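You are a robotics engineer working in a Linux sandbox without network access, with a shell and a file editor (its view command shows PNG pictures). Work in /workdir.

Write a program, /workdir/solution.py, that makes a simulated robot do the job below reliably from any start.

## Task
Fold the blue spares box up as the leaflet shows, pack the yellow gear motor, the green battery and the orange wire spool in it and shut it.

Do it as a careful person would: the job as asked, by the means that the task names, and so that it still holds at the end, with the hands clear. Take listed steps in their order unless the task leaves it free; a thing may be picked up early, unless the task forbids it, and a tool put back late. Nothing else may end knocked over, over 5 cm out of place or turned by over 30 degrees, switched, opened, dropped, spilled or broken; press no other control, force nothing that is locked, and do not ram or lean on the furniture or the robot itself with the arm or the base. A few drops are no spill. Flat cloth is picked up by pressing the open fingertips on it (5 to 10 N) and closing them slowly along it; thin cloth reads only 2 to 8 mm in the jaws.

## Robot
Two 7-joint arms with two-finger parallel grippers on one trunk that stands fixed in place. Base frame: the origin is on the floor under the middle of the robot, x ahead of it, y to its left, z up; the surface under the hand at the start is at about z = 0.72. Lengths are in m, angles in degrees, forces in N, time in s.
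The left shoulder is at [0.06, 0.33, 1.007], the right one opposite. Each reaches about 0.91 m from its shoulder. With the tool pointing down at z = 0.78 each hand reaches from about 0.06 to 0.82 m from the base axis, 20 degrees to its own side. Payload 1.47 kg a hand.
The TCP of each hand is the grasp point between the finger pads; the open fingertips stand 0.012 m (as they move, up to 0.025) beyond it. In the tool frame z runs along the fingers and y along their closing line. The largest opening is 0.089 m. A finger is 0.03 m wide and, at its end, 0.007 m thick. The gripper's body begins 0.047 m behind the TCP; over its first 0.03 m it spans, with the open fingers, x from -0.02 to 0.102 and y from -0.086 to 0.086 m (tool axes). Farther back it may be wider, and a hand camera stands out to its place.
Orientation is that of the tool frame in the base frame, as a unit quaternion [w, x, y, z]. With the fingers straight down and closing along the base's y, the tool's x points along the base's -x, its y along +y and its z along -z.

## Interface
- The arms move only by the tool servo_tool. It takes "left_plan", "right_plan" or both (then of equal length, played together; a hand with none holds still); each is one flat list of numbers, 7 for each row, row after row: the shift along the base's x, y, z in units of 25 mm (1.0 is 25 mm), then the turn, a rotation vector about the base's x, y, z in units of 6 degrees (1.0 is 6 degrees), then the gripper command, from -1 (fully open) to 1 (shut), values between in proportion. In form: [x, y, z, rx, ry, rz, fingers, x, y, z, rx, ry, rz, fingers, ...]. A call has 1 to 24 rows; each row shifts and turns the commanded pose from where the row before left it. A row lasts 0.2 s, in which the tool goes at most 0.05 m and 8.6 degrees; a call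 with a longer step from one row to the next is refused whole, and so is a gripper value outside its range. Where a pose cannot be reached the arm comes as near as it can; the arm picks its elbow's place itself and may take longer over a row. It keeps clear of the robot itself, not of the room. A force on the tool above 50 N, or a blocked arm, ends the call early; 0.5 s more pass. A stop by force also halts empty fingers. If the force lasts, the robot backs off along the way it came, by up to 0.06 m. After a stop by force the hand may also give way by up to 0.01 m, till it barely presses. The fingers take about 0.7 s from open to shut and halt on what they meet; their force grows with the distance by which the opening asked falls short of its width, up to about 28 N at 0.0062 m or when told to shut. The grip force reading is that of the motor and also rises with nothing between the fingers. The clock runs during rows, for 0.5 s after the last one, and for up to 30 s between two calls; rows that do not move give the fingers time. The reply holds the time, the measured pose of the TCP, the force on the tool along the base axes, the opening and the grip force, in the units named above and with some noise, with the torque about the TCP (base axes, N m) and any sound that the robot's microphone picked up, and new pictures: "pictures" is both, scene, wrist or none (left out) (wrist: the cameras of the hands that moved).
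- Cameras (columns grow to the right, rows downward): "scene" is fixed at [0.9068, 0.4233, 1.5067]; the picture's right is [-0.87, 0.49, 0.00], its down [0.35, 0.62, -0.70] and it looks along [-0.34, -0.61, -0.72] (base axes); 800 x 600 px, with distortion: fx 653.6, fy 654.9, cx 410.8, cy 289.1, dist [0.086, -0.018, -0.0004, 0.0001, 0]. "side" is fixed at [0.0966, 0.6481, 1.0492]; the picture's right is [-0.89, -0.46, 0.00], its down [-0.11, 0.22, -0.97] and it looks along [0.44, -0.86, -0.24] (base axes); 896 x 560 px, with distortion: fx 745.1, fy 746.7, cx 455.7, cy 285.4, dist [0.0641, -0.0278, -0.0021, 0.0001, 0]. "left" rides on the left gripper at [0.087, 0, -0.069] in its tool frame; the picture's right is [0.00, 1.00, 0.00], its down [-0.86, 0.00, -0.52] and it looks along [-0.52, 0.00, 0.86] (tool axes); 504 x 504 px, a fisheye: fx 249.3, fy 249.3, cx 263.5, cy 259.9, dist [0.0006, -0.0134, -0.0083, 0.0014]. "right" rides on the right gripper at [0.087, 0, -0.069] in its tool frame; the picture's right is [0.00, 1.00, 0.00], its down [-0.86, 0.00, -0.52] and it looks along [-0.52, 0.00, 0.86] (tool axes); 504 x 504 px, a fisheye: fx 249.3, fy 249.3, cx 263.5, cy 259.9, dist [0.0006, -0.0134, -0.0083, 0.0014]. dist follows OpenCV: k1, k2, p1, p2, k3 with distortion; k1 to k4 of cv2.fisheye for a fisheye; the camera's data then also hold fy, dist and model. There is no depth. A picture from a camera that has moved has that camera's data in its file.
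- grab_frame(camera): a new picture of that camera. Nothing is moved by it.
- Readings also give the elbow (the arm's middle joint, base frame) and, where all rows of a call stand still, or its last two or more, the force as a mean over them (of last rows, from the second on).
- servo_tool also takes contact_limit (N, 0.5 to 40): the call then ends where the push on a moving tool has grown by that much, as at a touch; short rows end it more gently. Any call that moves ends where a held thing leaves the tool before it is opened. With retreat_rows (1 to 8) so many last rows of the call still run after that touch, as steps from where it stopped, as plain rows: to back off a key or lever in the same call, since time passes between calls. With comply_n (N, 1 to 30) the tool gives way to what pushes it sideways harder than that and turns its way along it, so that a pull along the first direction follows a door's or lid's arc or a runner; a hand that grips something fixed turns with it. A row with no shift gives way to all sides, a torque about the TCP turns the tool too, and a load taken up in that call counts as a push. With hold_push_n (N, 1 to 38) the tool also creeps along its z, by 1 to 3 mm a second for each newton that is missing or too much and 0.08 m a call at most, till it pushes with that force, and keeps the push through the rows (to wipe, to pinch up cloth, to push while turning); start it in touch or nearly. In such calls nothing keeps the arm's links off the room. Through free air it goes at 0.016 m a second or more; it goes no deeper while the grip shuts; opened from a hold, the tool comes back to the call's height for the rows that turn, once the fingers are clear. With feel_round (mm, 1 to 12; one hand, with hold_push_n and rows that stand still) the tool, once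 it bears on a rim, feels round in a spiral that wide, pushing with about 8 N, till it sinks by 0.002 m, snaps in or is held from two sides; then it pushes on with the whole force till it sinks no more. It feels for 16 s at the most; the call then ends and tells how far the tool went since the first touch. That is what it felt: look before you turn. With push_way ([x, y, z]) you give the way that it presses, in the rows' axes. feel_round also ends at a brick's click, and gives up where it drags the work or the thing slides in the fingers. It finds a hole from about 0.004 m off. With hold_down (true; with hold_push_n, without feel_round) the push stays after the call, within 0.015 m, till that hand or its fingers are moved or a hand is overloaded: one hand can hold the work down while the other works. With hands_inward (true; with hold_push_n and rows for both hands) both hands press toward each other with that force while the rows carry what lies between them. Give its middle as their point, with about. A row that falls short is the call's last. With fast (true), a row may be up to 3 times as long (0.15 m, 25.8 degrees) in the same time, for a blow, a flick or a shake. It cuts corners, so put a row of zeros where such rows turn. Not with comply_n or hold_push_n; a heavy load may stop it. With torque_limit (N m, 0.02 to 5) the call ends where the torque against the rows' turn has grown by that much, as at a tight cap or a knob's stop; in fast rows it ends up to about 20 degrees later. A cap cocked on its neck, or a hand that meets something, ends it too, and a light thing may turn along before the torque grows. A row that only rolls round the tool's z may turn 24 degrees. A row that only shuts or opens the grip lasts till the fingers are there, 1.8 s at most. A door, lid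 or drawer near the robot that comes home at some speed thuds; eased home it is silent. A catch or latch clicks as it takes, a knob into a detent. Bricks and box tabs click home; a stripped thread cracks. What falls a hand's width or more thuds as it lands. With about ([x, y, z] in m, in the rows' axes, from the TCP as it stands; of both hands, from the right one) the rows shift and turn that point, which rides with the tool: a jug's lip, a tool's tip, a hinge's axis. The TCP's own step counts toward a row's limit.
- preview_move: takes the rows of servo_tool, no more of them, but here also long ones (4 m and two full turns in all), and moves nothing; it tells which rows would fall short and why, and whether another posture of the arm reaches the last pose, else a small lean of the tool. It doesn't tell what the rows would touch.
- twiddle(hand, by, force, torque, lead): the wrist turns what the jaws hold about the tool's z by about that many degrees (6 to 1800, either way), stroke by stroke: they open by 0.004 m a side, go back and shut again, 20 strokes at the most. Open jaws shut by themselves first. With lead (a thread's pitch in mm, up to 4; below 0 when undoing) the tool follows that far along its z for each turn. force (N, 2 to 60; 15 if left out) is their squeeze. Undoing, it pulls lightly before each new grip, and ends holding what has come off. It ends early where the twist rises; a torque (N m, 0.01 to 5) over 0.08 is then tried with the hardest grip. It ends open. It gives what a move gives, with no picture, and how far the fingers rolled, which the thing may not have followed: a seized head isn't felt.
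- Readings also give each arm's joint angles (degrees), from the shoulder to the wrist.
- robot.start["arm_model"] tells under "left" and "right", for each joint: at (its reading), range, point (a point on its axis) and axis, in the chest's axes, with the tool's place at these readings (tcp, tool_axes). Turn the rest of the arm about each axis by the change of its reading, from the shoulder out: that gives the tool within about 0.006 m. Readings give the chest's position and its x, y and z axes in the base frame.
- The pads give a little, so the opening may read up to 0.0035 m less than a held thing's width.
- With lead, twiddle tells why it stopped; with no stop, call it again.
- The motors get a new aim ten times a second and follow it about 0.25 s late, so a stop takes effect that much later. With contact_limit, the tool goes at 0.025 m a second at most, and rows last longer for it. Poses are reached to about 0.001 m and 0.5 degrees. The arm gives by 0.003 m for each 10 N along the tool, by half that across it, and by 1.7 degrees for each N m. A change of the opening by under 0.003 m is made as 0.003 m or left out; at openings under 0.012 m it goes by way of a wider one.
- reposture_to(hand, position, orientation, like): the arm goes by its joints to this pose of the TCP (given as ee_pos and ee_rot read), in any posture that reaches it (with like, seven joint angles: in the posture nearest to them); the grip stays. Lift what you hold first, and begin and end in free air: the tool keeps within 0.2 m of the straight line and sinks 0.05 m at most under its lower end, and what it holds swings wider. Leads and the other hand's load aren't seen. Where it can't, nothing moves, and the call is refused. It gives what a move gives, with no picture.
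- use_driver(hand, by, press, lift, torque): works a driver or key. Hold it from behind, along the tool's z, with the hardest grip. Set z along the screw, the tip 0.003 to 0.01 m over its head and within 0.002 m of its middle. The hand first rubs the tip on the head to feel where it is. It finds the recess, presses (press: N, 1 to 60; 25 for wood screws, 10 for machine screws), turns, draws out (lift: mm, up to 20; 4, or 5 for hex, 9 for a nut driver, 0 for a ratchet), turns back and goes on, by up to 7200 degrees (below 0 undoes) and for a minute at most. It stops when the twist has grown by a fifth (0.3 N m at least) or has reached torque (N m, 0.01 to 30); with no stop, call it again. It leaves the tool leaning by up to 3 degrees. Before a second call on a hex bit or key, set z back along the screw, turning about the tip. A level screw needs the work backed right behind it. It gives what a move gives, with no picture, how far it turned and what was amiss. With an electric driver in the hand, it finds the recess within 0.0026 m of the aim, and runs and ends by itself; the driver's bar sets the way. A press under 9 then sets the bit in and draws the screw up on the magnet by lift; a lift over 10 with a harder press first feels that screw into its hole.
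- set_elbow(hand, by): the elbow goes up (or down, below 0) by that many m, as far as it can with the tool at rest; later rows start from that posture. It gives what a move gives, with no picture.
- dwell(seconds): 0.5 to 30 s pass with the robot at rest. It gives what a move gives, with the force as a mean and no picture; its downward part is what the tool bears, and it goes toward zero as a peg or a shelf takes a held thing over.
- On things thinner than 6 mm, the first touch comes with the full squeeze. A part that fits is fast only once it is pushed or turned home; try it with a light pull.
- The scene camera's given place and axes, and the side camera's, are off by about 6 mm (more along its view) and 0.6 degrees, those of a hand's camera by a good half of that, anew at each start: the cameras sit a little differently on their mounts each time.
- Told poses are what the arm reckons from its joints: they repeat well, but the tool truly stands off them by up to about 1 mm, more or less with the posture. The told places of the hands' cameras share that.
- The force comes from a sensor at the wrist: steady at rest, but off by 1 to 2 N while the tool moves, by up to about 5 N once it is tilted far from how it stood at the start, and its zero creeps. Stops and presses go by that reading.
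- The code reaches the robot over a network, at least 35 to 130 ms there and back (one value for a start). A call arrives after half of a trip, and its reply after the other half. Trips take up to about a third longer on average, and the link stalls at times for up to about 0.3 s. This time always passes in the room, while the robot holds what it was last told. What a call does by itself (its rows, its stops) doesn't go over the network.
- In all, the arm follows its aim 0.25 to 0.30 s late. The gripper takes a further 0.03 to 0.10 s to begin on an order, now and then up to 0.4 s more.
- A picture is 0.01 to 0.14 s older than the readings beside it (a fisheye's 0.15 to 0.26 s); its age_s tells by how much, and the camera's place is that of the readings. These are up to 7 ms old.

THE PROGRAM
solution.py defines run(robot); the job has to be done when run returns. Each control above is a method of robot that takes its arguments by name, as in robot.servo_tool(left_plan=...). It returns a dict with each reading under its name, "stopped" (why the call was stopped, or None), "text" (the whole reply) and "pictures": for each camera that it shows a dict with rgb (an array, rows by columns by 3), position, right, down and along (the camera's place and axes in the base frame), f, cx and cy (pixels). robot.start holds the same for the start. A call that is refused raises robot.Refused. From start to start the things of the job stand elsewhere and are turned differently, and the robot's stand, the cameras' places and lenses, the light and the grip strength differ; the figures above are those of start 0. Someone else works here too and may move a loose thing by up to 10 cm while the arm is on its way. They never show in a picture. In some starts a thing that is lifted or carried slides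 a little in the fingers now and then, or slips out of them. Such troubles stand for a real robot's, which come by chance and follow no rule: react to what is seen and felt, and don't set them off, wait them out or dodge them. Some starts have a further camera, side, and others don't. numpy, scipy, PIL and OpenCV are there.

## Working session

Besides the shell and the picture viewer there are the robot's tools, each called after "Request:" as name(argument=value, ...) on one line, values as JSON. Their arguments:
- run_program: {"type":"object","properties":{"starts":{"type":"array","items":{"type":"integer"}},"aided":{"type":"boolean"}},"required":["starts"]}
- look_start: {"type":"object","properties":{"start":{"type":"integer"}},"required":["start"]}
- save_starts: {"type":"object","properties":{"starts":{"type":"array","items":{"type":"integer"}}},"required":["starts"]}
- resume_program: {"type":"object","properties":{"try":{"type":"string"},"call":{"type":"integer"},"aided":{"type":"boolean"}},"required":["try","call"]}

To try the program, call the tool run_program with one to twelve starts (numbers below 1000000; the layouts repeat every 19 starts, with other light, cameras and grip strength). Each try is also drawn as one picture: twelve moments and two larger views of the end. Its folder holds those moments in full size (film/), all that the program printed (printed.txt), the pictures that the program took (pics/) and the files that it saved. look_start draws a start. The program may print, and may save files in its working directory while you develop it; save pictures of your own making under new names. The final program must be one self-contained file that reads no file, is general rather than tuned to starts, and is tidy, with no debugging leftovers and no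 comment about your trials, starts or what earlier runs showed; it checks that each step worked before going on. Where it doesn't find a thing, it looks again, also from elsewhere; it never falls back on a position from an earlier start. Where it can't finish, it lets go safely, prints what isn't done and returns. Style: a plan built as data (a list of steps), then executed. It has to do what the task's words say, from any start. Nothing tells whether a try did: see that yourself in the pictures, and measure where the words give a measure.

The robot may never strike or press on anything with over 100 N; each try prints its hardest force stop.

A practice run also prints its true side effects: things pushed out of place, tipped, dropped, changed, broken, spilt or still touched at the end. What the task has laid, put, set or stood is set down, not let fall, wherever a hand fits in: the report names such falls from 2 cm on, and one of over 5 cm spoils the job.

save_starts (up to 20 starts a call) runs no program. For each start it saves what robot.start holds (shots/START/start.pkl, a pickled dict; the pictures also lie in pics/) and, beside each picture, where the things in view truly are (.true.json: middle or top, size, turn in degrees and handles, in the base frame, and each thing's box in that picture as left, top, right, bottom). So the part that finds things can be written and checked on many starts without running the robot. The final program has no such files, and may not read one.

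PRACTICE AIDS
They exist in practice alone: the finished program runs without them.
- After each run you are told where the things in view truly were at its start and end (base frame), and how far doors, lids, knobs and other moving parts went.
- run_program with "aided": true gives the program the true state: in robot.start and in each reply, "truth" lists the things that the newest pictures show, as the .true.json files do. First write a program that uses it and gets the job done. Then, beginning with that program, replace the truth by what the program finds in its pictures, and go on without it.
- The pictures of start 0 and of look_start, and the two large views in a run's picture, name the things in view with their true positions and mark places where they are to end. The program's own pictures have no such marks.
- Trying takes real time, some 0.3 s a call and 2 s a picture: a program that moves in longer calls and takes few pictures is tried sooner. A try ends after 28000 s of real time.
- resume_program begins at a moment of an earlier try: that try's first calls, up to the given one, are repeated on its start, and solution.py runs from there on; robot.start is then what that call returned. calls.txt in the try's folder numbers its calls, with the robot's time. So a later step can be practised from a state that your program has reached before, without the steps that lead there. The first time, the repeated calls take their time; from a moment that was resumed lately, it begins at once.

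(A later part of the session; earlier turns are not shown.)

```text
truly, at the start (base frame, m): blue spares box middle [0.508, 0.16, 0.721], turned -107.0 degrees; yellow gear motor middle [0.516, -0.081, 0.735], turned -12.0 degrees; blue spares box inside top [0.51, 0.16, 0.723], turned -107.0 degrees; green battery middle [0.6, -0.1, 0.733], turned -102.0 degrees; orange wire spool middle [0.685, -0.118, 0.738], turned -102.0 degrees; blue spares box left back ear middle [0.616, 0.234, 0.721], turned to 0.0 degrees (shut 90.0, open 0.0); blue spares box left side middle [0.538, 0.258, 0.721], turned to 0.0 degrees (shut 90.0, open 0.0); blue spares box left lid wing middle [0.69, 0.201, 0.721], turned to 0.0 degrees (shut 90.0, open 0.0); blue spares box left front ear middle [0.457, 0.282, 0.721], turned to -0.0 degrees (shut 90.0, open 0.0); blue spares box back wall middle [0.587, 0.136, 0.721], turned to -0.0 degrees (shut 90.0, open 0.0); blue spares box lid middle [0.661, 0.114, 0.721], turned to -0.0 degrees (shut 90.0, open 0.0); blue spares box front wall middle [0.429, 0.184, 0.721], turned to -0.0 degrees (shut 90.0, open 0.0); blue spares box wall top middle [0.406, 0.191, 0.721], turned to -0.0 degrees (shut 90.0, open 0.0); blue spares box inner wall middle [0.384, 0.198, 0.721], turned to 0.0 degrees (shut 90.0, open 0.0); blue spares box lid flap middle [0.73, 0.093, 0.721], turned to 0.0 degrees (shut 90.0, open 0.0); blue spares box right back ear middle [0.557, 0.039, 0.721], turned to 0.0 degrees (shut 90.0, open 0.0)
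truly, at the end (base frame, m): blue spares box middle [0.475, 0.151, 0.721], turned -12.0 degrees; yellow gear motor middle [0.516, -0.081, 0.735], turned -12.0 degrees; blue spares box inside top [0.475, 0.152, 0.723], turned -12.0 degrees; green battery middle [0.6, -0.1, 0.733], turned -102.0 degrees; orange wire spool middle [0.685, -0.118, 0.738], turned -102.0 degrees; blue spares box wall top middle [0.463, 0.093, 0.763], turned to 83.8 degrees (shut 90.0, open 0.0); blue spares box lid flap middle [0.517, 0.352, 0.813], turned to 0.2 degrees (shut 90.0, open 0.0); blue spares box front wall middle [0.462, 0.09, 0.742], turned to 89.3 degrees (shut 90.0, open 0.0); blue spares box inner wall middle [0.464, 0.097, 0.743], turned to 95.1 degrees (shut 90.0, open 0.0); blue spares box left front ear middle [0.409, 0.105, 0.742], turned to 89.5 degrees (shut 90.0, open 0.0); blue spares box right front ear middle [0.517, 0.082, 0.742], turned to 89.5 degrees (shut 90.0, open 0.0); picking tray middle [0.602, -0.101, 0.724], turned -102.0 degrees; blue spares box left lid wing middle [0.415, 0.313, 0.775], turned to 0.1 degrees (shut 90.0, open 0.0); blue spares box left side middle [0.395, 0.167, 0.742], turned to 90.6 degrees (shut 90.0, open 0.0); blue spares box right side middle [0.555, 0.134, 0.742], turned to 90.6 degrees (shut 90.0, open 0.0); blue spares box lid middle [0.505, 0.292, 0.774], turned to 0.6 degrees (shut 90.0, open 0.0)
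truly, parts that move: blue spares box left back ear turns from 90 (shut) to 0 (open) degrees: 0 at the start, -68.2 to 161.5 on the way, 94.1 at the end; blue spares box left side turns from 90 (shut) to 0 (open) degrees: 0 at the start, 0 to 157.4 on the way, 90.6 at the end; blue spares box left lid wing turns from 90 (shut) to 0 (open) degrees: 0 at the start, 0 to 0.1 on the way, 0.1 at the end; blue spares box left front ear turns from 90 (shut) to 0 (open) degrees: -0 at the start, -68.3 to 148.7 on the way, 89.5 at the end; blue spares box back wall turns from 90 (shut) to 0 (open) degrees: -0 at the start, -0 to 74.8 on the way, 31.9 at the end; blue spares box lid turns from 90 (shut) to 0 (open) degrees: -0 at the start, -0.5 to 10.6 on the way, 0.6 at the end; blue spares box front wall turns from 90 (shut) to 0 (open) degrees: -0 at the start, -0 to 91.5 on the way, 89.3 at the end; blue spares box wall top turns from 90 (shut) to 0 (open) degrees: -0 at the start, -0.8 to 98.4 on the way, 83.8 at the end
roll the front wall over and lock it: the inner wall does not go home
fold the back wall up: the box is not where it was
fold the back wall up: the box is not where it was
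fold the back wall up: the box is not where it was
fold the back wall up: the back wall is stuck
Stopped because the back wall is stuck. Not done: fold the back wall up; lay the lid back; fold the right wing; fold the left wing; fold the tuck; stand the back wall up again; pack the yellow gear motor; pack the green battery; pack the orange wire spool; shut the lid

start 25: the program ran to its end; ended at 1400 s after 771 calls; force stops 0; side effects: none; picture: runs/057_start25/film.png
truly, at the start (base frame, m): blue spares box middle [0.527, 0.143, 0.721], turned -60.0 degrees; yellow gear motor middle [0.677, -0.087, 0.735], turned -113.0 degrees; blue spares box inside top [0.528, 0.144, 0.723], turned -60.0 degrees; green battery middle [0.642, -0.166, 0.733], turned 157.0 degrees; orange wire spool middle [0.609, -0.246, 0.738], turned 157.0 degrees; blue spares box left front ear middle [0.403, 0.189, 0.721], turned to -0.0 degrees (shut 90.0, open 0.0); blue spares box left side middle [0.476, 0.231, 0.721], turned to 0.0 degrees (shut 90.0, open 0.0); blue spares box front wall middle [0.456, 0.101, 0.721], turned to -0.0 degrees (shut 90.0, open 0.0); blue spares box wall top middle [0.435, 0.089, 0.721], turned to -0.0 degrees (shut 90.0, open 0.0); blue spares box inner wall middle [0.415, 0.078, 0.721], turned to 0.0 degrees (shut 90.0, open 0.0); blue spares box left back ear middle [0.546, 0.272, 0.721], turned to 0.0 degrees (shut 90.0, open 0.0); blue spares box back wall middle [0.598, 0.184, 0.721], turned to -0.0 degrees (shut 90.0, open 0.0); blue spares box right front ear middle [0.505, 0.012, 0.721], turned to -0.0 degrees (shut 90.0, open 0.0); picking tray middle [0.641, -0.168, 0.724], turned 157.0 degrees; blue spares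 box right side middle [0.578, 0.054, 0.721], turned to 0.0 degrees (shut 90.0, open 0.0); blue spares box left lid wing middle [0.621, 0.303, 0.721], turned to 0.0 degrees (shut 90.0, open 0.0)
truly, at the end (base frame, m): blue spares box middle [0.5, 0.018, 0.721], turned -1.0 degrees; yellow gear motor middle [0.451, 0.022, 0.734], turned 179.0 degrees; blue spares box inside top [0.5, 0.02, 0.723], turned -1.0 degrees; green battery middle [0.55, 0.021, 0.732], turned 90.0 degrees; orange wire spool middle [0.5, 0.021, 0.737], turned 156.0 degrees; blue spares box wall top middle [0.5, -0.04, 0.763], turned to 83.1 degrees (shut 90.0, open 0.0); blue spares box left front ear middle [0.444, -0.039, 0.742], turned to 89.5 degrees (shut 90.0, open 0.0); blue spares box front wall middle [0.5, -0.044, 0.742], turned to 89.3 degrees (shut 90.0, open 0.0); blue spares box inner wall middle [0.5, -0.036, 0.743], turned to 95.9 degrees (shut 90.0, open 0.0); blue spares box lid flap middle [0.5, -0.032, 0.74], turned to 83.9 degrees (shut 90.0, open 0.0); picking tray middle [0.641, -0.168, 0.724], turned 157.0 degrees; blue spares box right front ear middle [0.555, -0.041, 0.742], turned to 89.5 degrees (shut 90.0, open 0.0); blue spares box left side middle [0.419, 0.02, 0.742], turned to 90.5 degrees (shut 90.0, open 0.0); blue spares box lid middle [0.501, 0.025, 0.759], turned to 95.7 degrees (shut 90.0, open 0.0); blue spares box left lid wing middle [0.424, 0.025, 0.744], turned to 92.4 degrees (shut 90.0, open 0.0); blue spares box right side middle [0.582, 0.017, 0.742], turned to 90.6 degrees (shut 90.0, open 0.0)
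truly, parts that move: blue spares box left front ear turns from 90 (shut) to 0 (open) degrees: -0 at the start, -68.4 to 152.2 on the way, 89.5 at the end; blue spares box left side turns from 90 (shut) to 0 (open) degrees: 0 at the start, 0 to 157.4 on the way, 90.5 at the end; blue spares box front wall turns from 90 (shut) to 0 (open) degrees: -0 at the start, -0.1 to 91.2 on the way, 89.3 at the end; blue spares box wall top turns from 90 (shut) to 0 (open) degrees: -0 at the start, -0.7 to 98.4 on the way, 83.1 at the end; blue spares box inner wall turns from 90 (shut) to 0 (open) degrees: 0 at the start, -0.4 to 107.7 on the way, 95.9 at the end; blue spares box left back ear turns from 90 (shut) to 0 (open) degrees: 0 at the start, -68.3 to 166.6 on the way, 93.4 at the end; blue spares box back wall turns from 90 (shut) to 0 (open) degrees: -0 at the start, -0.2 to 91 on the way, 87.7 at the end; blue spares box right front ear turns from 90 (shut) to 0 (open) degrees: -0 at the start, -72 to 151.6 on the way, 89.5 at the end
fold the back wall up: the back wall is stuck
fold the back wall up: the back wall is stuck

start 26: the program ran to its end; ended at 1437 s after 856 calls; force stops 0; side effects: none; picture: runs/057_start26/film.png
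truly, at the start (base frame, m): blue spares box middle [0.462, 0.052, 0.721], turned 26.0 degrees; yellow gear motor middle [0.567, -0.24, 0.735], turned 160.0 degrees; blue spares box inside top [0.461, 0.054, 0.723], turned 26.0 degrees; green battery middle [0.487, -0.209, 0.733], turned 70.0 degrees; orange wire spool middle [0.405, -0.18, 0.738], turned 70.0 degrees; picking tray middle [0.485, -0.209, 0.724], turned 70.0 degrees; blue spares box left back ear middle [0.335, 0.082, 0.721], turned to 0.0 degrees (shut 90.0, open 0.0); blue spares box back wall middle [0.426, 0.127, 0.721], turned to -0.0 degrees (shut 90.0, open 0.0); blue spares box left side middle [0.37, 0.008, 0.721], turned to 0.0 degrees (shut 90.0, open 0.0); blue spares box inner wall middle [0.518, -0.064, 0.721], turned to 0.0 degrees (shut 90.0, open 0.0); blue spares box left lid wing middle [0.309, 0.158, 0.721], turned to 0.0 degrees (shut 90.0, open 0.0); blue spares box lid middle [0.393, 0.196, 0.721], turned to -0.0 degrees (shut 90.0, open 0.0); blue spares box wall top middle [0.508, -0.043, 0.721], turned to -0.0 degrees (shut 90.0, open 0.0); blue spares box left front ear middle [0.406, -0.067, 0.721], turned to -0.0 degrees (shut 90.0, open 0.0); blue spares box front wall middle [0.497, -0.022, 0.721], turned to -0.0 degrees (shut 90.0, open 0.0); blue spares box right back ear middle [0.518, 0.17, 0.721], turned to 0.0 degrees (shut 90.0, open 0.0)
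truly, at the end (base frame, m): blue spares box middle [0.555, 0.086, 0.721], turned 11.0 degrees; yellow gear motor middle [0.507, 0.078, 0.734], turned -171.0 degrees; blue spares box inside top [0.555, 0.088, 0.723], turned 11.0 degrees; green battery middle [0.601, 0.096, 0.732], turned 100.0 degrees; orange wire spool middle [0.406, -0.179, 0.738], turned 71.0 degrees; blue spares box wall top middle [0.566, 0.029, 0.763], turned to 84.7 degrees (shut 90.0, open 0.0); blue spares box left front ear middle [0.511, 0.019, 0.742], turned to 89.5 degrees (shut 90.0, open 0.0); blue spares box inner wall middle [0.565, 0.033, 0.743], turned to 94.3 degrees (shut 90.0, open 0.0); blue spares box front wall middle [0.567, 0.026, 0.742], turned to 89.3 degrees (shut 90.0, open 0.0); blue spares box left side middle [0.475, 0.072, 0.742], turned to 90.5 degrees (shut 90.0, open 0.0); blue spares box right front ear middle [0.621, 0.039, 0.742], turned to 89.5 degrees (shut 90.0, open 0.0); blue spares box left lid wing middle [0.458, 0.193, 0.802], turned to 92.4 degrees (shut 90.0, open 0.0); blue spares box left back ear middle [0.488, 0.13, 0.742], turned to 98.4 degrees (shut 90.0, open 0.0); blue spares box right side middle [0.635, 0.101, 0.742], turned to 90.5 degrees (shut 90.0, open 0.0); blue spares box lid middle [0.531, 0.215, 0.79], turned to 0.7 degrees (shut 90.0, open 0.0); blue spares box lid flap middle [0.525, 0.251, 0.846], turned to 56.7 degrees (shut 90.0, open 0.0)
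truly, parts that move: blue spares box left back ear turns from 90 (shut) to 0 (open) degrees: 0 at the start, -63.1 to 167.7 on the way, 98.4 at the end; blue spares box back wall turns from 90 (shut) to 0 (open) degrees: -0 at the start, -0.2 to 89.6 on the way, 44.2 at the end; blue spares box left side turns from 90 (shut) to 0 (open) degrees: 0 at the start, 0 to 155.7 on the way, 90.5 at the end; blue spares box inner wall turns from 90 (shut) to 0 (open) degrees: 0 at the start, -0.7 to 104.7 on the way, 94.3 at the end; blue spares box left lid wing turns from 90 (shut) to 0 (open) degrees: 0 at the start, 0 to 156 on the way, 92.4 at the end; blue spares box lid turns from 90 (shut) to 0 (open) degrees: -0 at the start, -3.4 to 9 on the way, 0.7 at the end; blue spares box wall top turns from 90 (shut) to 0 (open) degrees: -0 at the start, -0.9 to 98.3 on the way, 84.7 at the end; blue spares box left front ear turns from 90 (shut) to 0 (open) degrees: -0 at the start, -63.1 to 151.6 on the way, 89.5 at the end
fold the back wall up: the back wall is stuck
fold the back wall up: the back wall is stuck
pack the orange wire spool: the box is not where it was
pack the orange wire spool: the orange wire spool is not where it was
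pack the orange wire spool: the box is not where it was
pack the orange wire spool: the orange wire spool is not where it was
Stopped because the orange wire spool is not where it was. Not done: pack the orange wire spool; shut the lid

start 27: the program ran to its end; ended at 921 s after 527 calls; force stops 0; side effects: none; picture: runs/057_start27/film.png
truly, at the start (base frame, m): blue spares box middle [0.363, 0.038, 0.721], turned -92.0 degrees; yellow gear motor middle [0.534, -0.153, 0.735], turned -176.0 degrees; blue spares box inside top [0.364, 0.038, 0.723], turned -92.0 degrees; green battery middle [0.448, -0.156, 0.733], turned 94.0 degrees; orange wire spool middle [0.361, -0.162, 0.738], turned 94.0 degrees; blue spares box left back ear middle [0.448, 0.137, 0.721], turned to 0.0 degrees (shut 90.0, open 0.0); blue spares box back wall middle [0.445, 0.035, 0.721], turned to -0.0 degrees (shut 90.0, open 0.0); blue spares box left lid wing middle [0.528, 0.124, 0.721], turned to 0.0 degrees (shut 90.0, open 0.0); blue spares box left side middle [0.367, 0.14, 0.721], turned to 0.0 degrees (shut 90.0, open 0.0); blue spares box lid middle [0.522, 0.032, 0.721], turned to -0.0 degrees (shut 90.0, open 0.0); blue spares box lid flap middle [0.594, 0.029, 0.721], turned to 0.0 degrees (shut 90.0, open 0.0); blue spares box left front ear middle [0.283, 0.143, 0.721], turned to -0.0 degrees (shut 90.0, open 0.0); blue spares box right back ear middle [0.441, -0.067, 0.721], turned to 0.0 degrees (shut 90.0, open 0.0); blue spares box right lid wing middle [0.521, -0.06, 0.721], turned to 0.0 degrees (shut 90.0, open 0.0); blue spares box front wall middle [0.281, 0.041, 0.721], turned to -0.0 degrees (shut 90.0, open 0.0); picking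 tray middle [0.446, -0.157, 0.724], turned 94.0 degrees
truly, at the end (base frame, m): blue spares box middle [0.451, 0.146, 0.721], turned 0.0 degrees; yellow gear motor middle [0.534, -0.153, 0.735], turned -176.0 degrees; blue spares box inside top [0.451, 0.148, 0.723], turned 0.0 degrees; green battery middle [0.448, -0.156, 0.733], turned 94.0 degrees; orange wire spool middle [0.361, -0.162, 0.738], turned 94.0 degrees; picking tray middle [0.446, -0.157, 0.724], turned 94.0 degrees; blue spares box lid flap middle [0.451, 0.343, 0.825], turned to -0.1 degrees (shut 90.0, open 0.0); blue spares box wall top middle [0.452, 0.088, 0.763], turned to 82.6 degrees (shut 90.0, open 0.0); blue spares box front wall middle [0.452, 0.084, 0.742], turned to 89.3 degrees (shut 90.0, open 0.0); blue spares box left front ear middle [0.396, 0.087, 0.741], turned to 89.5 degrees (shut 90.0, open 0.0); blue spares box inner wall middle [0.452, 0.091, 0.743], turned to 96.4 degrees (shut 90.0, open 0.0); blue spares box right front ear middle [0.507, 0.088, 0.741], turned to 89.5 degrees (shut 90.0, open 0.0); blue spares box lid middle [0.451, 0.285, 0.781], turned to 0.6 degrees (shut 90.0, open 0.0); blue spares box left lid wing middle [0.359, 0.287, 0.782], turned to 0.1 degrees (shut 90.0, open 0.0); blue spares box right lid wing middle [0.543, 0.288, 0.782], turned to 0.1 degrees (shut 90.0, open 0.0); blue spares box left side middle [0.37, 0.146, 0.742], turned to 91.0 degrees (shut 90.0, open 0.0)
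truly, parts that move: blue spares box left back ear turns from 90 (shut) to 0 (open) degrees: 0 at the start, -68.3 to 164.6 on the way, 96 at the end; blue spares box back wall turns from 90 (shut) to 0 (open) degrees: -0 at the start, -0.3 to 81.6 on the way, 36.9 at the end; blue spares box left lid wing turns from 90 (shut) to 0 (open) degrees: 0 at the start, 0 to 0.1 on the way, 0.1 at the end; blue spares box left side turns from 90 (shut) to 0 (open) degrees: 0 at the start, 0 to 157.4 on the way, 91 at the end; blue spares box lid turns from 90 (shut) to 0 (open) degrees: -0 at the start, -0.5 to 9.1 on the way, 0.6 at the end; blue spares box lid flap turns from 90 (shut) to 0 (open) degrees: 0 at the start, -0.3 to 1.2 on the way, -0.1 at the end; blue spares box left front ear turns from 90 (shut) to 0 (open) degrees: -0 at the start, -68.4 to 154.4 on the way, 89.5 at the end; blue spares box right back ear turns from 90 (shut) to 0 (open) degrees: 0 at the start, -74.5 to 166.5 on the way, 98.1 at the end
roll the front wall over and lock it: the inner wall does not go home
fold the back wall up: the back wall is stuck
fold the back wall up: the back wall is stuck
fold the back wall up: the back wall is stuck
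fold the back wall up: the back wall is stuck
Stopped because the back wall is stuck. Not done: fold the back wall up; lay the lid back; fold the right wing; fold the left wing; fold the tuck; stand the back wall up again; pack the yellow gear motor; pack the green battery; pack the orange wire spool; shut the lid

start 28: the program ran to its end; ended at 1326 s after 758 calls; force stops 0; side effects: none; picture: runs/057_start28/film.png
truly, at the start (base frame, m): blue spares box middle [0.434, 0.119, 0.721], turned 156.0 degrees; yellow gear motor middle [0.473, -0.215, 0.735], turned -52.0 degrees; blue spares box inside top [0.433, 0.118, 0.723], turned 156.0 degrees; green battery middle [0.525, -0.283, 0.733], turned -142.0 degrees; orange wire spool middle [0.578, -0.352, 0.738], turned -142.0 degrees; picking tray middle [0.526, -0.285, 0.724], turned -142.0 degrees; blue spares box back wall middle [0.4, 0.044, 0.721], turned to -0.0 degrees (shut 90.0, open 0.0); blue spares box left side middle [0.527, 0.077, 0.721], turned to 0.0 degrees (shut 90.0, open 0.0); blue spares box front wall middle [0.468, 0.194, 0.721], turned to -0.0 degrees (shut 90.0, open 0.0); blue spares box left back ear middle [0.493, 0.003, 0.721], turned to 0.0 degrees (shut 90.0, open 0.0); blue spares box wall top middle [0.478, 0.216, 0.721], turned to -0.0 degrees (shut 90.0, open 0.0); blue spares box left front ear middle [0.561, 0.153, 0.721], turned to -0.0 degrees (shut 90.0, open 0.0); blue spares box right side middle [0.341, 0.162, 0.721], turned to 0.0 degrees (shut 90.0, open 0.0); blue spares box inner wall middle [0.487, 0.237, 0.721], turned to 0.0 degrees (shut 90.0, open 0.0); blue spares box right back ear middle [0.307, 0.087, 0.721], turned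 to 0.0 degrees (shut 90.0, open 0.0); blue spares box lid middle [0.368, -0.026, 0.721], turned to -0.0 degrees (shut 90.0, open 0.0)
truly, at the end (base frame, m): blue spares box middle [0.563, 0.002, 0.721], turned 21.0 degrees; yellow gear motor middle [0.518, -0.011, 0.734], turned 22.0 degrees; blue spares box inside top [0.563, 0.004, 0.723], turned 21.0 degrees; green battery middle [0.611, 0.023, 0.732], turned -69.0 degrees; orange wire spool middle [0.562, 0.005, 0.737], turned -152.0 degrees; picking tray middle [0.526, -0.285, 0.724], turned -142.0 degrees; blue spares box left front ear middle [0.532, -0.072, 0.742], turned to 89.5 degrees (shut 90.0, open 0.0); blue spares box wall top middle [0.584, -0.053, 0.763], turned to 83.0 degrees (shut 90.0, open 0.0); blue spares box left side middle [0.487, -0.026, 0.742], turned to 90.6 degrees (shut 90.0, open 0.0); blue spares box left lid wing middle [0.49, -0.02, 0.744], turned to 91.8 degrees (shut 90.0, open 0.0); blue spares box front wall middle [0.585, -0.056, 0.742], turned to 89.3 degrees (shut 90.0, open 0.0); blue spares box inner wall middle [0.583, -0.049, 0.743], turned to 95.9 degrees (shut 90.0, open 0.0); blue spares box lid flap middle [0.581, -0.045, 0.74], turned to 83.6 degrees (shut 90.0, open 0.0); blue spares box lid middle [0.561, 0.009, 0.759], turned to 95.9 degrees (shut 90.0, open 0.0); blue spares box left back ear middle [0.489, 0.036, 0.742], turned to 91.9 degrees (shut 90.0, open 0.0); blue spares box right front ear middle [0.636, -0.033, 0.742], turned to 89.5 degrees (shut 90.0, open 0.0)
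truly, parts that move: blue spares box back wall turns from 90 (shut) to 0 (open) degrees: -0 at the start, -0.6 to 90.9 on the way, 87.5 at the end; blue spares box left side turns from 90 (shut) to 0 (open) degrees: 0 at the start, 0 to 158.9 on the way, 90.6 at the end; blue spares box front wall turns from 90 (shut) to 0 (open) degrees: -0 at the start, -0 to 91.3 on the way, 89.3 at the end; blue spares box left back ear turns from 90 (shut) to 0 (open) degrees: 0 at the start, -73.3 to 163.8 on the way, 91.9 at the end; blue spares box wall top turns from 90 (shut) to 0 (open) degrees: -0 at the start, -0.9 to 98.4 on the way, 83 at the end; blue spares box left front ear turns from 90 (shut) to 0 (open) degrees: -0 at the start, -73.3 to 153.5 on the way, 89.5 at the end; blue spares box right side turns from 90 (shut) to 0 (open) degrees: 0 at the start, 0 to 159 on the way, 90.5 at the end; blue spares box inner wall turns from 90 (shut) to 0 (open) degrees: 0 at the start, -0.5 to 106.1 on the way, 95.9 at the end

start 29: the program ran to its end; ended at 1003 s after 588 calls; force stops 0; side effects: none; picture: runs/057_start29/film.png
truly, at the start (base frame, m): blue spares box middle [0.562, 0.166, 0.721], turned 47.0 degrees; yellow gear motor middle [0.546, -0.257, 0.735], turned 84.0 degrees; blue spares box inside top [0.561, 0.167, 0.723], turned 47.0 degrees; green battery middle [0.556, -0.171, 0.733], turned -6.0 degrees; orange wire spool middle [0.565, -0.085, 0.738], turned -6.0 degrees; picking tray middle [0.556, -0.169, 0.724], turned -6.0 degrees; blue spares box back wall middle [0.502, 0.222, 0.721], turned to -0.0 degrees (shut 90.0, open 0.0); blue spares box right side middle [0.632, 0.241, 0.721], turned to 0.0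 degrees (shut 90.0, open 0.0); blue spares box right back ear middle [0.571, 0.296, 0.721], turned to 0.0 degrees (shut 90.0, open 0.0); blue spares box front wall middle [0.623, 0.111, 0.721], turned to -0.0 degrees (shut 90.0, open 0.0); blue spares box lid middle [0.445, 0.274, 0.721], turned to -0.0 degrees (shut 90.0, open 0.0); blue spares box right front ear middle [0.693, 0.185, 0.721], turned to -0.0 degrees (shut 90.0, open 0.0); blue spares box left side middle [0.493, 0.091, 0.721], turned to 0.0 degrees (shut 90.0, open 0.0); blue spares box wall top middle [0.641, 0.094, 0.721], turned to -0.0 degrees (shut 90.0, open 0.0); blue spares box left back ear middle [0.433, 0.147, 0.721], turned to 0.0 degrees (shut 90.0, open 0.0); blue spares box right lid wing middle [0.506, 0.344, 0.721], turned to 0.0 degrees (shut 90.0, open 0.0)
truly, at the end (base frame, m): blue spares box middle [0.413, 0.045, 0.721], turned -57.0 degrees; yellow gear motor middle [0.546, -0.257, 0.735], turned 84.0 degrees; blue spares box inside top [0.414, 0.046, 0.723], turned -57.0 degrees; green battery middle [0.556, -0.171, 0.733], turned -6.0 degrees; orange wire spool middle [0.565, -0.085, 0.738], turned -6.0 degrees; picking tray middle [0.556, -0.169, 0.724], turned -6.0 degrees; blue spares box right front ear middle [0.394, -0.033, 0.742], turned to 89.5 degrees (shut 90.0, open 0.0); blue spares box right side middle [0.457, -0.023, 0.742], turned to 90.0 degrees (shut 90.0, open 0.0); blue spares box left lid wing middle [0.498, 0.209, 0.737], turned to 0.4 degrees (shut 90.0, open 0.0); blue spares box wall top middle [0.364, 0.014, 0.763], turned to 82.3 degrees (shut 90.0, open 0.0); blue spares box front wall middle [0.361, 0.012, 0.742], turned to 89.3 degrees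 (shut 90.0, open 0.0); blue spares box inner wall middle [0.367, 0.016, 0.743], turned to 96.6 degrees (shut 90.0, open 0.0); blue spares box right back ear middle [0.491, 0.026, 0.742], turned to 97.0 degrees (shut 90.0, open 0.0); blue spares box left back ear middle [0.428, 0.124, 0.742], turned to 97.7 degrees (shut 90.0, open 0.0); blue spares box lid flap middle [0.606, 0.169, 0.747], turned to 0.5 degrees (shut 90.0, open 0.0); blue spares box left front ear middle [0.334, 0.061, 0.742], turned to 89.5 degrees (shut 90.0, open 0.0)
truly, parts that move: blue spares box back wall turns from 90 (shut) to 0 (open) degrees: -0 at the start, -0.1 to 83 on the way, 8.7 at the end; blue spares box right side turns from 90 (shut) to 0 (open) degrees: 0 at the start, 0 to 158.5 on the way, 90 at the end; blue spares box right back ear turns from 90 (shut) to 0 (open) degrees: 0 at the start, -72 to 165.1 on the way, 97 at the end; blue spares box front wall turns from 90 (shut) to 0 (open) degrees: -0 at the start, -0 to 90.6 on the way, 89.3 at the end; blue spares box lid turns from 90 (shut) to 0 (open) degrees: -0 at the start, -3.5 to 8.8 on the way, -0 at the end; blue spares box right front ear turns from 90 (shut) to 0 (open) degrees: -0 at the start, -72 to 149.8 on the way, 89.5 at the end; blue spares box left side turns from 90 (shut) to 0 (open) degrees: 0 at the start, 0 to 156.5 on the way, 90.1 at the end; blue spares box wall top turns from 90 (shut) to 0 (open) degrees: -0 at the start, -0.6 to 98.3 on the way, 82.3 at the end
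fold the back wall up: the back wall is stuck
fold the back wall up: the back wall is stuck
fold the left wing: the box is not where it was
fold the left wing: the box is not where it was
fold the left wing: the box is not where it was
fold the left wing: the box is not where it was
Stopped because the box is not where it was. Not done: fold the left wing; fold the tuck; stand the back wall up again; pack the yellow gear motor; pack the green battery; pack the orange wire spool; shut the lid

start 30: the program ran to its end; ended at 1459 s after 843 calls; force stops 0; side effects: none; picture: runs/057_start30/film.png
truly, at the start (base frame, m): blue spares box middle [0.48, -0.029, 0.721], turned -16.0 degrees; yellow gear motor middle [0.617, -0.309, 0.735], turned 180.0 degrees; blue spares box inside top [0.481, -0.027, 0.723], turned -16.0 degrees; green battery middle [0.531, -0.306, 0.733], turned 90.0 degrees; orange wire spool middle [0.444, -0.306, 0.738], turned 90.0 degrees; picking tray middle [0.529, -0.306, 0.724], turned 90.0 degrees; blue spares box left back ear middle [0.404, 0.077, 0.721], turned to 0.0 degrees (shut 90.0, open 0.0); blue spares box left side middle [0.382, -0.001, 0.721], turned to 0.0 degrees (shut 90.0, open 0.0); blue spares box back wall middle [0.503, 0.05, 0.721], turned to -0.0 degrees (shut 90.0, open 0.0); blue spares box left lid wing middle [0.436, 0.152, 0.721], turned to 0.0 degrees (shut 90.0, open 0.0); blue spares box left front ear middle [0.359, -0.082, 0.721], turned to -0.0 degrees (shut 90.0, open 0.0); blue spares box lid middle [0.523, 0.125, 0.721], turned to -0.0 degrees (shut 90.0, open 0.0); blue spares box inner wall middle [0.445, -0.154, 0.721], turned to 0.0 degrees (shut 90.0, open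 0.0); blue spares box front wall middle [0.458, -0.108, 0.721], turned to -0.0 degrees (shut 90.0, open 0.0); blue spares box wall top middle [0.451, -0.131, 0.721], turned to -0.0 degrees (shut 90.0, open 0.0); blue spares box right back ear middle [0.6, 0.022, 0.721], turned to 0.0 degrees (shut 90.0, open 0.0)
truly, at the end (base frame, m): blue spares box middle [0.494, 0.001, 0.721], turned 14.0 degrees; yellow gear motor middle [0.446, -0.008, 0.734], turned -170.0 degrees; blue spares box inside top [0.493, 0.003, 0.723], turned 14.0 degrees; green battery middle [0.543, 0.017, 0.732], turned 104.0 degrees; orange wire spool middle [0.491, 0.005, 0.737], turned 89.0 degrees; picking tray middle [0.529, -0.306, 0.724], turned 90.0 degrees; blue spares box left front ear middle [0.454, -0.069, 0.742], turned to 89.5 degrees (shut 90.0, open 0.0); blue spares box wall top middle [0.508, -0.056, 0.763], turned to 83.6 degrees (shut 90.0, open 0.0); blue spares box front wall middle [0.509, -0.059, 0.742], turned to 89.3 degrees (shut 90.0, open 0.0); blue spares box inner wall middle [0.507, -0.052, 0.743], turned to 95.4 degrees (shut 90.0, open 0.0); blue spares box lid flap middle [0.506, -0.048, 0.74], turned to 83.9 degrees (shut 90.0, open 0.0); blue spares box left side middle [0.415, -0.019, 0.742], turned to 90.9 degrees (shut 90.0, open 0.0); blue spares box left lid wing middle [0.419, -0.013, 0.744], turned to 92.3 degrees (shut 90.0, open 0.0); blue spares box right front ear middle [0.562, -0.042, 0.742], turned to 89.5 degrees (shut 90.0, open 0.0); blue spares box lid middle [0.492, 0.008, 0.759], turned to 95.7 degrees (shut 90.0, open 0.0); blue spares box left back ear middle [0.424, 0.042, 0.741], turned to 93.6 degrees (shut 90.0, open 0.0)
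truly, parts that move: blue spares box left back ear turns from 90 (shut) to 0 (open) degrees: 0 at the start, -61 to 166.3 on the way, 93.6 at the end; blue spares box left side turns from 90 (shut) to 0 (open) degrees: 0 at the start, 0 to 155.1 on the way, 90.9 at the end; blue spares box back wall turns from 90 (shut) to 0 (open) degrees: -0 at the start, -0.1 to 91 on the way, 87.6 at the end; blue spares box left lid wing turns from 90 (shut) to 0 (open) degrees: 0 at the start, 0 to 156 on the way, 92.3 at the end; blue spares box left front ear turns from 90 (shut) to 0 (open) degrees: -0 at the start, -61.1 to 155.8 on the way, 89.5 at the end; blue spares box lid turns from 90 (shut) to 0 (open) degrees: -0 at the start, -3.3 to 95.7 on the way, 95.7 at the end; blue spares box inner wall turns from 90 (shut) to 0 (open) degrees: 0 at the start, -0.5 to 108.1 on the way, 95.4 at the end; blue spares box front wall turns from 90 (shut) to 0 (open) degrees: -0 at the start, -0.1 to 91.5 on the way, 89.3 at the end
fold the back wall up: the back wall is stuck
fold the back wall up: the back wall is stuck
pack the orange wire spool: the box is not where it was
pack the orange wire spool: the box is not where it was
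pack the orange wire spool: the box is not where it was
```

```bash
cd /workdir && cp -r src src_057; for s in 19 27 28; do echo == $s; awk '/STEP fold the back wall up/,/STEP lay/' runs/057_start$s/log.txt | cut -c1-230; done
```

```text
== 19
 394   687 STEP fold the back wall up
 394   687   crew left   merit [1.] None hflip hold F 
 397   693   over right [165  48] [36 32  0 91  0 56 24]
 417   731   look [525.6  88.5 720.2  13.1] err[-0.7 -0.3  0.2  0.3] [552   5] RS 90/90? RFE 90/90 RBE 91/97? LS 90/90 LFE 89/90 LBE 92/98 FW 89/89 WT 85/83 IW 95/96 BW 14/15? lid 1/-0
 417   731 PRINT fold the back wall up: the back wall is stuck
 417   731   crew left flip  merit [1.] None hflip hold F 
 420   737   over right [177  45] [35 31  1 92  0 56 24]
 442   783   look [525.8  87.9 720.2  12.8] err[-0.5 -0.9  0.2 -0.5] [555   8] RS 90/90? RFE 90/90 RBE 91/96? LS 90/90 LFE 89/90 LBE 92/98? FW 89/89 WT 85/84 IW 95/95 BW 31/32? lid 1/0
 442   783 PRINT fold the back wall up: the back wall is stuck
 442   783   crew left   merit [1.] None hflip hold F 
 445   788   over right [160  48] [36 28  1 90  0 60 24]
 469   842   look [526.6  87.8 720.2  12.7] err[ 0.2 -0.3  0.2 -0.1] [425  39] RS 90/90? RFE 90/90 RBE 91/96? LS 90/90 LFE 89/90 LBE 92/97? FW 89/89 WT 85/84 IW 95/95 BW 45/46? lid 1/1
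 469   842 STEP lay the lid back
== 27
 429   721 STEP fold the back wall up
 429   721   crew left   merit [1.] None  hold F 
 432   729   over right [161   1] [  48   27   -1   99    0   53 -133]
 452   765   look [451.2 150.3 720.    0.5] err[ 0.8 -0.1  0.   0.1] [548   0] LS 90/91 LFE 90/90 LBE 91/96? RS 89/91 RFE 86/90 RBE 89/98? FW 87/89 WT 86/82 IW 95/96 BW 16/15? lid -1/-0
 452   765 PRINT fold the back wall up: the back wall is stuck
 452   765   crew left flip  merit [1.] None  hold F 
 455   771   over right [130   1] [  48   27   -2   99    1   53 -134]
 477   816   look [452.  148.2 720.    0.3] err[ 1.4 -1.5  0.  -0. ] [580   2] LS 90/91 LFE 90/90 LBE 91/96? RS 89/91 RFE 86/90 RBE 89/98? FW 87/89 WT 86/82 IW 95/96 BW 30/31? lid 3/0
 477   816 PRINT fold the back wall up: the back wall is stuck
 477   816   crew left   merit [1.] None  hold F 
 480   822   over right [137   6] [  44   24    3   98   -1   57 -132]
 502   869   look [452.  146.5 720.    0.4] err[ 0.7 -1.2  0.  -0.2] [571   1] LS 90/91 LFE 90/90 LBE 91/96? RS 89/91? RFE 86/90 RBE 89/98? FW 87/89 WT 86/82 IW 95/97 BW 37/37? lid 1/0
 502   869 PRINT fold the back wall up: the back wall is stuck
 502   869   crew left flip  merit [1.] None  hold F 
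 505   876   over right [146   6] [  45   23    2   97   -1   59 -133]
 527   921   look [452.3 144.5 720.    0.1] err[ 0.8 -1.4  0.  -0. ] [600   1] LS 90/91 LFE 90/90 LBE 91/96? RS 89/91? RFE 86/90 RBE 89/98? FW 87/89 WT 86/83 IW 95/96 BW 37/37? lid 0/1
 527   921 PRINT fold the back wall up: the back wall is stuck
 527   921 PRINT Stopped because the back wall is stuck. Not done: fold the back wall up; lay the lid back; fold the right wing; fold the left wing; fold the tuck; stand the back wall up again; pack the yellow gear motor; pack the
 527   921 END real 1691
== 28
 400   680 STEP fold the back wall up
 400   680   crew left   merit [1.] None hflip hold F 
 403   686   over right [176  11] [36 28  0 98  0 53 30]
 427   736   look [516.3  79.8 719.9   7.4] err[ 0.3  0.7 -0.1  0.2] [391  19] LS 89/91 LFE 90/90 LBE 91/96? RS 94/91? RFE 91/90 RBE 89/97? FW 89/89 WT 85/82 IW 95/97 BW 44/41? lid -3/1
 427   736 STEP lay the lid back
```

```bash
cd /workdir && cat src/c_vision.py
```

```text
# ---------------------------------------------------------------- seeing

TABLE_COLOUR = np.float32([190, 159, 113])
CELL = 5.0
GRID_X, GRID_Y = np.arange(100, 950, CELL), np.arange(-650, 750, CELL)


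def grid_at(height):
    return np.stack(np.broadcast_arrays(GRID_X[:, None], GRID_Y, height), -1)


def cells(points):
    """Indices into a map of the table."""
    return tuple(np.clip((points[..., k] - axis[0]) / CELL + 0.5, 0, len(axis) - 1).astype(int)
                 for k, axis in enumerate((GRID_X, GRID_Y)))


class Camera:
    """What is learnt about a camera: how it sits off its told place, and its colour cast."""

    def __init__(self):
        self.mount = SAME
        self.gain = None


class View:
    """One picture."""

    def __init__(self, camera, picture):
        self.camera, self.lens = camera, picture
        self.told = shift(*1000 * np.array(picture['position']))
        self.told[:3, :3] = np.transpose([picture['right'], picture['down'], picture['along']])
        rgb = picture['rgb'].astype(np.float32) + 6
        if camera.gain is None:
            camera.gain = TABLE_COLOUR / np.median(rgb[(rgb[..., 2] < 0.74 * rgb[..., 0]) & (rgb[..., 0] > 90)], 0)
        self.rgb = cv2.GaussianBlur(rgb * camera.gain, (0, 0), 0.7)
        red, _, blue = np.moveaxis(self.rgb, -1, 0)
        self.tint = blue - red
        self.card = (blue > 1.42 * red) & (blue > 32)
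        self.bare = (blue < 0.72 * red) & (red > 40)

    def pixels(self, points, mount=None):
        pose = self.told @ (self.camera.mount if mount is None else mount)
        x, y, z = np.moveaxis((points - pose[:3, 3]) @ pose[:3, :3], -1, 0)
        k = self.lens['dist']
        if self.lens['model'] == 'fisheye':
            off = np.hypot(x, y) + 1e-9
            angle = np.minimum(np.arctan2(off, z), 1.5)
            scale = angle * np.polyval([*k[3::-1], 1], angle ** 2) / off
            u, v = x * scale, y * scale
        else:
            x, y = (np.clip(w / np.maximum(z, 1), -1.2, 1.2) for w in (x, y))
            square = x * x + y * y
            scale = np.polyval([k[4], k[1], k[0], 1], square)
            u = x * scale + 2 * k[2] * x * y + k[3] * (square + 2 * x * x)
            v = y * scale + 2 * k[3] * x * y + k[2] * (square + 2 * y * y)
        return np.stack([self.lens['f'] * u + self.lens['cx'], self.lens['fy'] * v + self.lens['cy']], -1)

    def shows(self, look):
        return look(*np.moveaxis(self.rgb, -1, 0))

    def read(self, image, points):
        return sample(image, self.pixels(points))

    def overlap(self, place, shape):
        """How many more pixels of card than of table the model covers."""
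        rim = np.int32(np.rint(self.pixels(carry(place, folded(shape, RIM)))))
        mask = np.zeros(self.card.shape, np.uint8)
        for index in range(len(PANELS)):
            cv2.fillPoly(mask, [rim[RIM[:, 0] == index]], 1)
        return int(self.card[mask > 0].sum()) - int(self.bare[mask > 0].sum())

    def silhouette(self, place, shape):
        """The rim samples that should show against the table: which, on what face, their pixels and outward normals."""
        panels, panel = place @ panel_poses(shape), RIM[:, 0].astype(int)
        face = (dot(self.told[:3, 3] - panels[:, :3, 3], panels[:, :3, 2]) > CARD / 2)[panel].astype(int)
        spot = self.pixels(carry(place, folded(shape, RIM, CARD * face)))
        ahead = self.pixels(carry(place, folded(shape, np.c_[panel, RIM[:, 1:3] + RIM[:, 3:5]], CARD * face))) - spot
        mask = np.zeros(np.multiply(self.card.shape, 3), np.uint8)
        for index in range(len(PANELS)):
            cv2.fillPoly(mask, [np.int32(np.rint(3 * spot[panel == index]))], 1)
        which = np.tile(np.arange(len(RIM)), 2)
        normal = np.concatenate([unit(ahead)[:, ::-1] * signs for signs in ((1, -1), (-1, 1))])
        inside = sample(mask, 3 * (spot[which] + np.array([-2.5, 1, 2.5, 4, 6])[:, None, None] * normal)) > 0.5
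        keep = inside[0] & ~inside[1:].any(0) & (norm(ahead)[which] > 0.3 * np.median(norm(ahead)))
        return which[keep], face[which[keep]], spot[which[keep]], normal[keep]

    def edges(self, spot, normal, reach):
        """How far along each normal the card gives way to the table (nan where not), and where the picture says otherwise."""
        steps = np.arange(-reach - 2.5, reach + 3, 0.5)
        line = spot[:, None] + steps[:, None] * normal[:, None]
        tint, card, bare = (sample(image, line) for image in (self.tint, self.card, self.bare))
        bend = tint[:, 5:-5] - (tint[:, :-10] + tint[:, 10:]) / 2
        edge = (bend[:, :-1] > 0) & (bend[:, 1:] <= 0) & (card[:, :-11] > 0.5) & (bare[:, 11:] > 0.5)
        offset = np.where(edge, steps[5:-6] + 0.5 * bend[:, :-1] / (np.abs(np.diff(bend)) + 1e-6), np.inf)
        offset = np.take_along_axis(offset, np.abs(offset).argmin(1)[:, None], 1)[:, 0]
        middle = len(steps) // 2
        return np.where(edge.any(1), offset, np.nan), (bare[:, middle - 5] > 0.5) | (card[:, middle + 5] > 0.5)


def sample(image, pixels):
    if not pixels.size:
        return np.zeros(pixels.shape[:-1] + image.shape[2:])
    return cv2.remap(image if image.dtype == np.uint8 else np.float32(image), np.float32(pixels), None, cv2.INTER_LINEAR)


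def agreement(views, place, shape):
    """How many points of the model's outline the pictures bear out, and how many they speak against."""
    counts = np.zeros(2)
    for view in views:
        offset, against = view.edges(*view.silhouette(place, shape)[2:], 2)
        counts += np.isfinite(offset).sum(), (against & np.isnan(offset)).sum()
    return counts


def fit(views, place, shape, creases=(), cameras=(), reaches=(10, 6, 4, 2, 2)):
    """Bring the model's outline onto the pictures' by moving the box and the named creases.

    With `cameras`, their mounts are found as well.
    """
    spread = np.r_[30, 30, 10, [8] * len(creases),
                   [4, 4, 4, 0.4, 0.4, 0.4] * len(cameras), [0.7] * 3 * len(views) * bool(cameras)]

    def model(values):
        own, angles, mounts, drifts = np.split(values, np.cumsum([3, len(creases), 6 * len(cameras)]))
        return (place @ shift(*own[:2]) @ turn(Z, own[2]),
                {**shape, **{name: shape.get(name, 0) + change for name, change in zip(creases, angles)}},
                {camera: shift(*mount[:3]) @ turn(mount[3:]) for camera, mount in zip(cameras, mounts.reshape(-1, 6))},
                dict(zip(views, drifts.reshape(-1, 3))))

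    def misses(values, matches):
        at, angles, mounts, drifts = model(values)
        faces = carry(at, np.array([folded(angles, RIM, height) for height in (0, CARD)]))
        return np.concatenate([dot(view.pixels(faces[face, which] + drifts.get(view, 0), mounts.get(view.camera)) - seen, normal)
                               for view, which, face, seen, normal in matches])

    values = np.zeros(len(spread))
    for reach in reaches:
        matches = []
        for view in views:
            which, face, spot, normal = view.silhouette(*model(values)[:2])
            offset = view.edges(spot, normal, reach)[0]
            found = np.isfinite(offset)
            matches.append((view, which[found], face[found], (spot + offset[:, None] * normal)[found], normal[found]))
        miss = misses(values, matches)
        slopes = np.transpose([(misses(values + 0.01 * nudge, matches) - miss) / 0.01 for nudge in np.eye(len(values))])
        change = np.zeros(len(values))
        for _ in range(4):
            weighted = slopes.T / (1 + ((miss + slopes @ change) * 4 / reach) ** 2)
            change = -np.linalg.solve(weighted @ slopes + np.diag(spread ** -2.0), weighted @ miss + values / spread ** 2)
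        values = values + change
        for camera, mount in model(values)[2].items():
            camera.mount = mount
    return model(values)[:2]


def search(views, shape, table, turns):
    """Where on the table, at one of the turns, a box of this shape covers the most card and the least wood."""
    points = folded(shape, FACES)
    levels, level = np.unique(np.rint(points[:, 2] / 10), return_inverse=True)
    votes = np.array([sum(view.read(view.card - 2.0 * view.bare, grid_at(table + 10 * height)) for view in views)
                      for height in levels])
    votes = np.pad(votes, ((0, 0), (60, 60), (60, 60)))
    best = []
    for degrees in turns:
        offsets = np.int32(np.rint(carry(turn(Z, degrees), points)[:, :2] / CELL)) + 60
        score = sum(votes[k, i:i + len(GRID_X), j:j + len(GRID_Y)] for k, (i, j) in zip(level, offsets))
        i, j = np.unravel_index(score.argmax(), score.shape)
        best.append((score[i, j], GRID_X[i], GRID_Y[j], degrees))
    _, x, y, degrees = max(best)
    return shift(x, y, table) @ turn(Z, degrees)


def yellow(red, green, blue):
    return (green > 0.91 * red) & (green < 1.12 * red) & (blue < 0.76 * green) & (green > 50)


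def green(red, green, blue):
    return (green > 1.2 * red) & (green > 1.15 * blue) & (green > 30)


def orange(red, green, blue):
    return (green < 0.66 * red) & (blue < 0.55 * red) & (red > 50)


def pale(red, green, blue):
    return 8 * np.log(blue)


def oblong(left, right, near, far):
    return trace([(left, near), (right, near), (right, far), (left, far)])


@dataclass
class Part:
    """A part lies with its length along y. Its marks are patches: how each looks, at which heights, and its outline."""
    colour: object
    length: float
    height: float
    marks: list
    contrast: float = 0.33
    grips: tuple = (0, 180)


PARTS = {
    'yellow gear motor': Part(yellow, 61, 22, [(yellow, (7, 25), oblong(-9.5, 9.5, -30.5, 17.5)),
                                               (pale, (15,), np.r_[oblong(11, 18, -23, -17), oblong(-18, -11, -23, -17)][::2])]),
    'green battery': Part(green, 68, 19, [(green, (5, 22), oblong(-18.5, 18.5, -34, 34))]),
    'orange wire spool': Part(orange, 48, 28, [(pale, (32,), trace([(24 * cos(a), 24 * sin(a)) for a in range(0, 360, 10)]))],
                              0.85, range(0, 360, 30)),
}


def spot_part(views, part, table, within):
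    """Roughly where on the map's cells `within` a part's colour shows, or None."""
    grid = grid_at(table + 4 + part.height / 2)
    votes = sum(np.minimum(ndimage.gaussian_filter(view.read(view.shows(part.colour), grid), 3), 0.25) for view in views) * within
    if votes.max() < 0.04:
        return None
    peaks, _ = ndimage.label(votes > 0.7 * votes.max())
    return grid[peaks == peaks.flat[votes.argmax()]].mean(0) * (1, 1, 0) + table * Z


def find_part(view, part, near, share=1.0):
    """The pose of a part that lies within 150 mm of a point of the table and shows a `share` of its contrast, or None."""
    grid = near + np.stack(np.broadcast_arrays(np.arange(400), np.arange(400)[:, None], 0), -1) - (200, 200, 0)
    patches = [(ndimage.gaussian_filter(np.min([view.read(view.shows(look), grid + height * Z) for height in heights], 0), 1.2),
                [np.vstack([rim[:, :2] + rim[:, :1:-1] * (-off, off) for off in offs]) for offs in ((1.3, 3), (-1.3, -3))]) for look, heights, rim in part.marks]

    def best_spot(spots, degrees):
        spin = turn(Z, degrees)[:2, :2]
        steps = [np.subtract(*(sample(image, spots[:, None] + points @ spin.T) for points in pair)) for image, pair in patches]
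        contrast = np.clip(np.hstack(steps), -1, 1).mean(1)
        return contrast.max(), *spots[contrast.argmax()], degrees

    x, y, degrees = 200, 200, 0
    for shifts, turns in ((np.arange(-150, 151, 3), np.arange(0, 360, 7.5)), (np.arange(-4, 4.1, 0.5), np.arange(-8, 9))):
        spots = np.array(list(itertools.product(x + shifts, y + shifts)))
        contrast, x, y, degrees = max(best_spot(spots, angle) for angle in degrees + turns)
    return shift(*near + (x - 200, y - 200, 0)) @ turn(Z, degrees) if contrast > share * part.contrast else None


class Room:
    """What stands on the table beside the box: the tray, the leaflet that leans away behind it, the table's edges and the wall."""

    LOW, LEVEL = 36, 10

    def __init__(self, views, place):
        self.table = place[2, 3]
        grid = grid_at(self.table)
        wood = seen = shine = 0
        for view in views:
            red, green, _ = np.moveaxis(view.rgb, -1, 0)
            lit = view.rgb.max(-1) > 45
            lit[430:] &= view.lens['model'] != 'fisheye'
            plain = lit & view.bare & (green > 0.78 * red) & (green < 0.92 * red)
            wood, seen, shine = (total + view.read(image, grid) for total, image in ((wood, plain), (seen, lit), (shine, plain * red)))
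        rise = np.diff(ndimage.gaussian_filter1d(np.percentile(shine / (seen + 0.01), 60, axis=1), 1), prepend=0)
        self.edge = GRID_X[np.argmax(rise * (GRID_X < place[0, 3]) * (GRID_X > 150))]
        blank = np.zeros(grid.shape[:2], bool)
        blank[cells(carry(place, folded({}, np.r_[RIM[:, :3], FACES])))] = True
        blank = ndimage.binary_dilation(ndimage.binary_closing(blank, iterations=3), iterations=1)
        taken = ndimage.binary_opening((wood < 0.4 * seen + 0.01) & ~blank, iterations=2, border_value=1) | (grid[..., 0] < self.edge)
        sides = GRID_Y[np.mean(taken[GRID_X > self.edge], 0) < 0.85][[0, -1]]
        self.wall = sides[0]
        self.top = (grid[..., 0] > self.edge) & (GRID_Y > sides[0] + 20) & (GRID_Y < sides[1] - 20)
        self.parts = {name: spot_part(views, part, self.table, self.top & (grid[..., 0] < 800)) for name, part in PARTS.items()}
        tray = np.any([norm(grid - at) < 100 for at in self.parts.values() if at is not None] + [~self.top], 0)
        tall = ndimage.binary_opening(taken & ~tray, iterations=3)
        foot = np.where(tall.any(0), GRID_X[tall.argmax(0)], np.inf)
        foot = ndimage.grey_erosion(np.minimum(foot, 2000), structure=-0.4 * CELL * np.abs(np.arange(-16, 17)))
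        height = np.clip(1.4 * (grid[..., 0] - foot) + self.LEVEL, 0, 330) * tall
        solid = height[..., None] > self.LEVEL * np.arange(45)
        self.to_tall = ndimage.distance_transform_edt(~solid, (CELL, CELL, self.LEVEL)) if solid.any() else solid + 999.0
        self.free, self.open = (CELL * (ndimage.distance_transform_edt(~mask) - ndimage.distance_transform_edt(mask))
                                for mask in (taken, taken & self.top | (grid[..., 0] < 185)))

    def clearance(self, points, plan):
        """How far the points are from the leaflet and from low things, by the map `free` (of bare table) or `open`."""
        height = points[..., 2] - self.table
        tall = self.to_tall[(*cells(points), np.clip(height / self.LEVEL + 0.5, 0, 44).astype(int))]
        return np.minimum(tall, np.maximum(plan[cells(points)], height - self.LOW))
```

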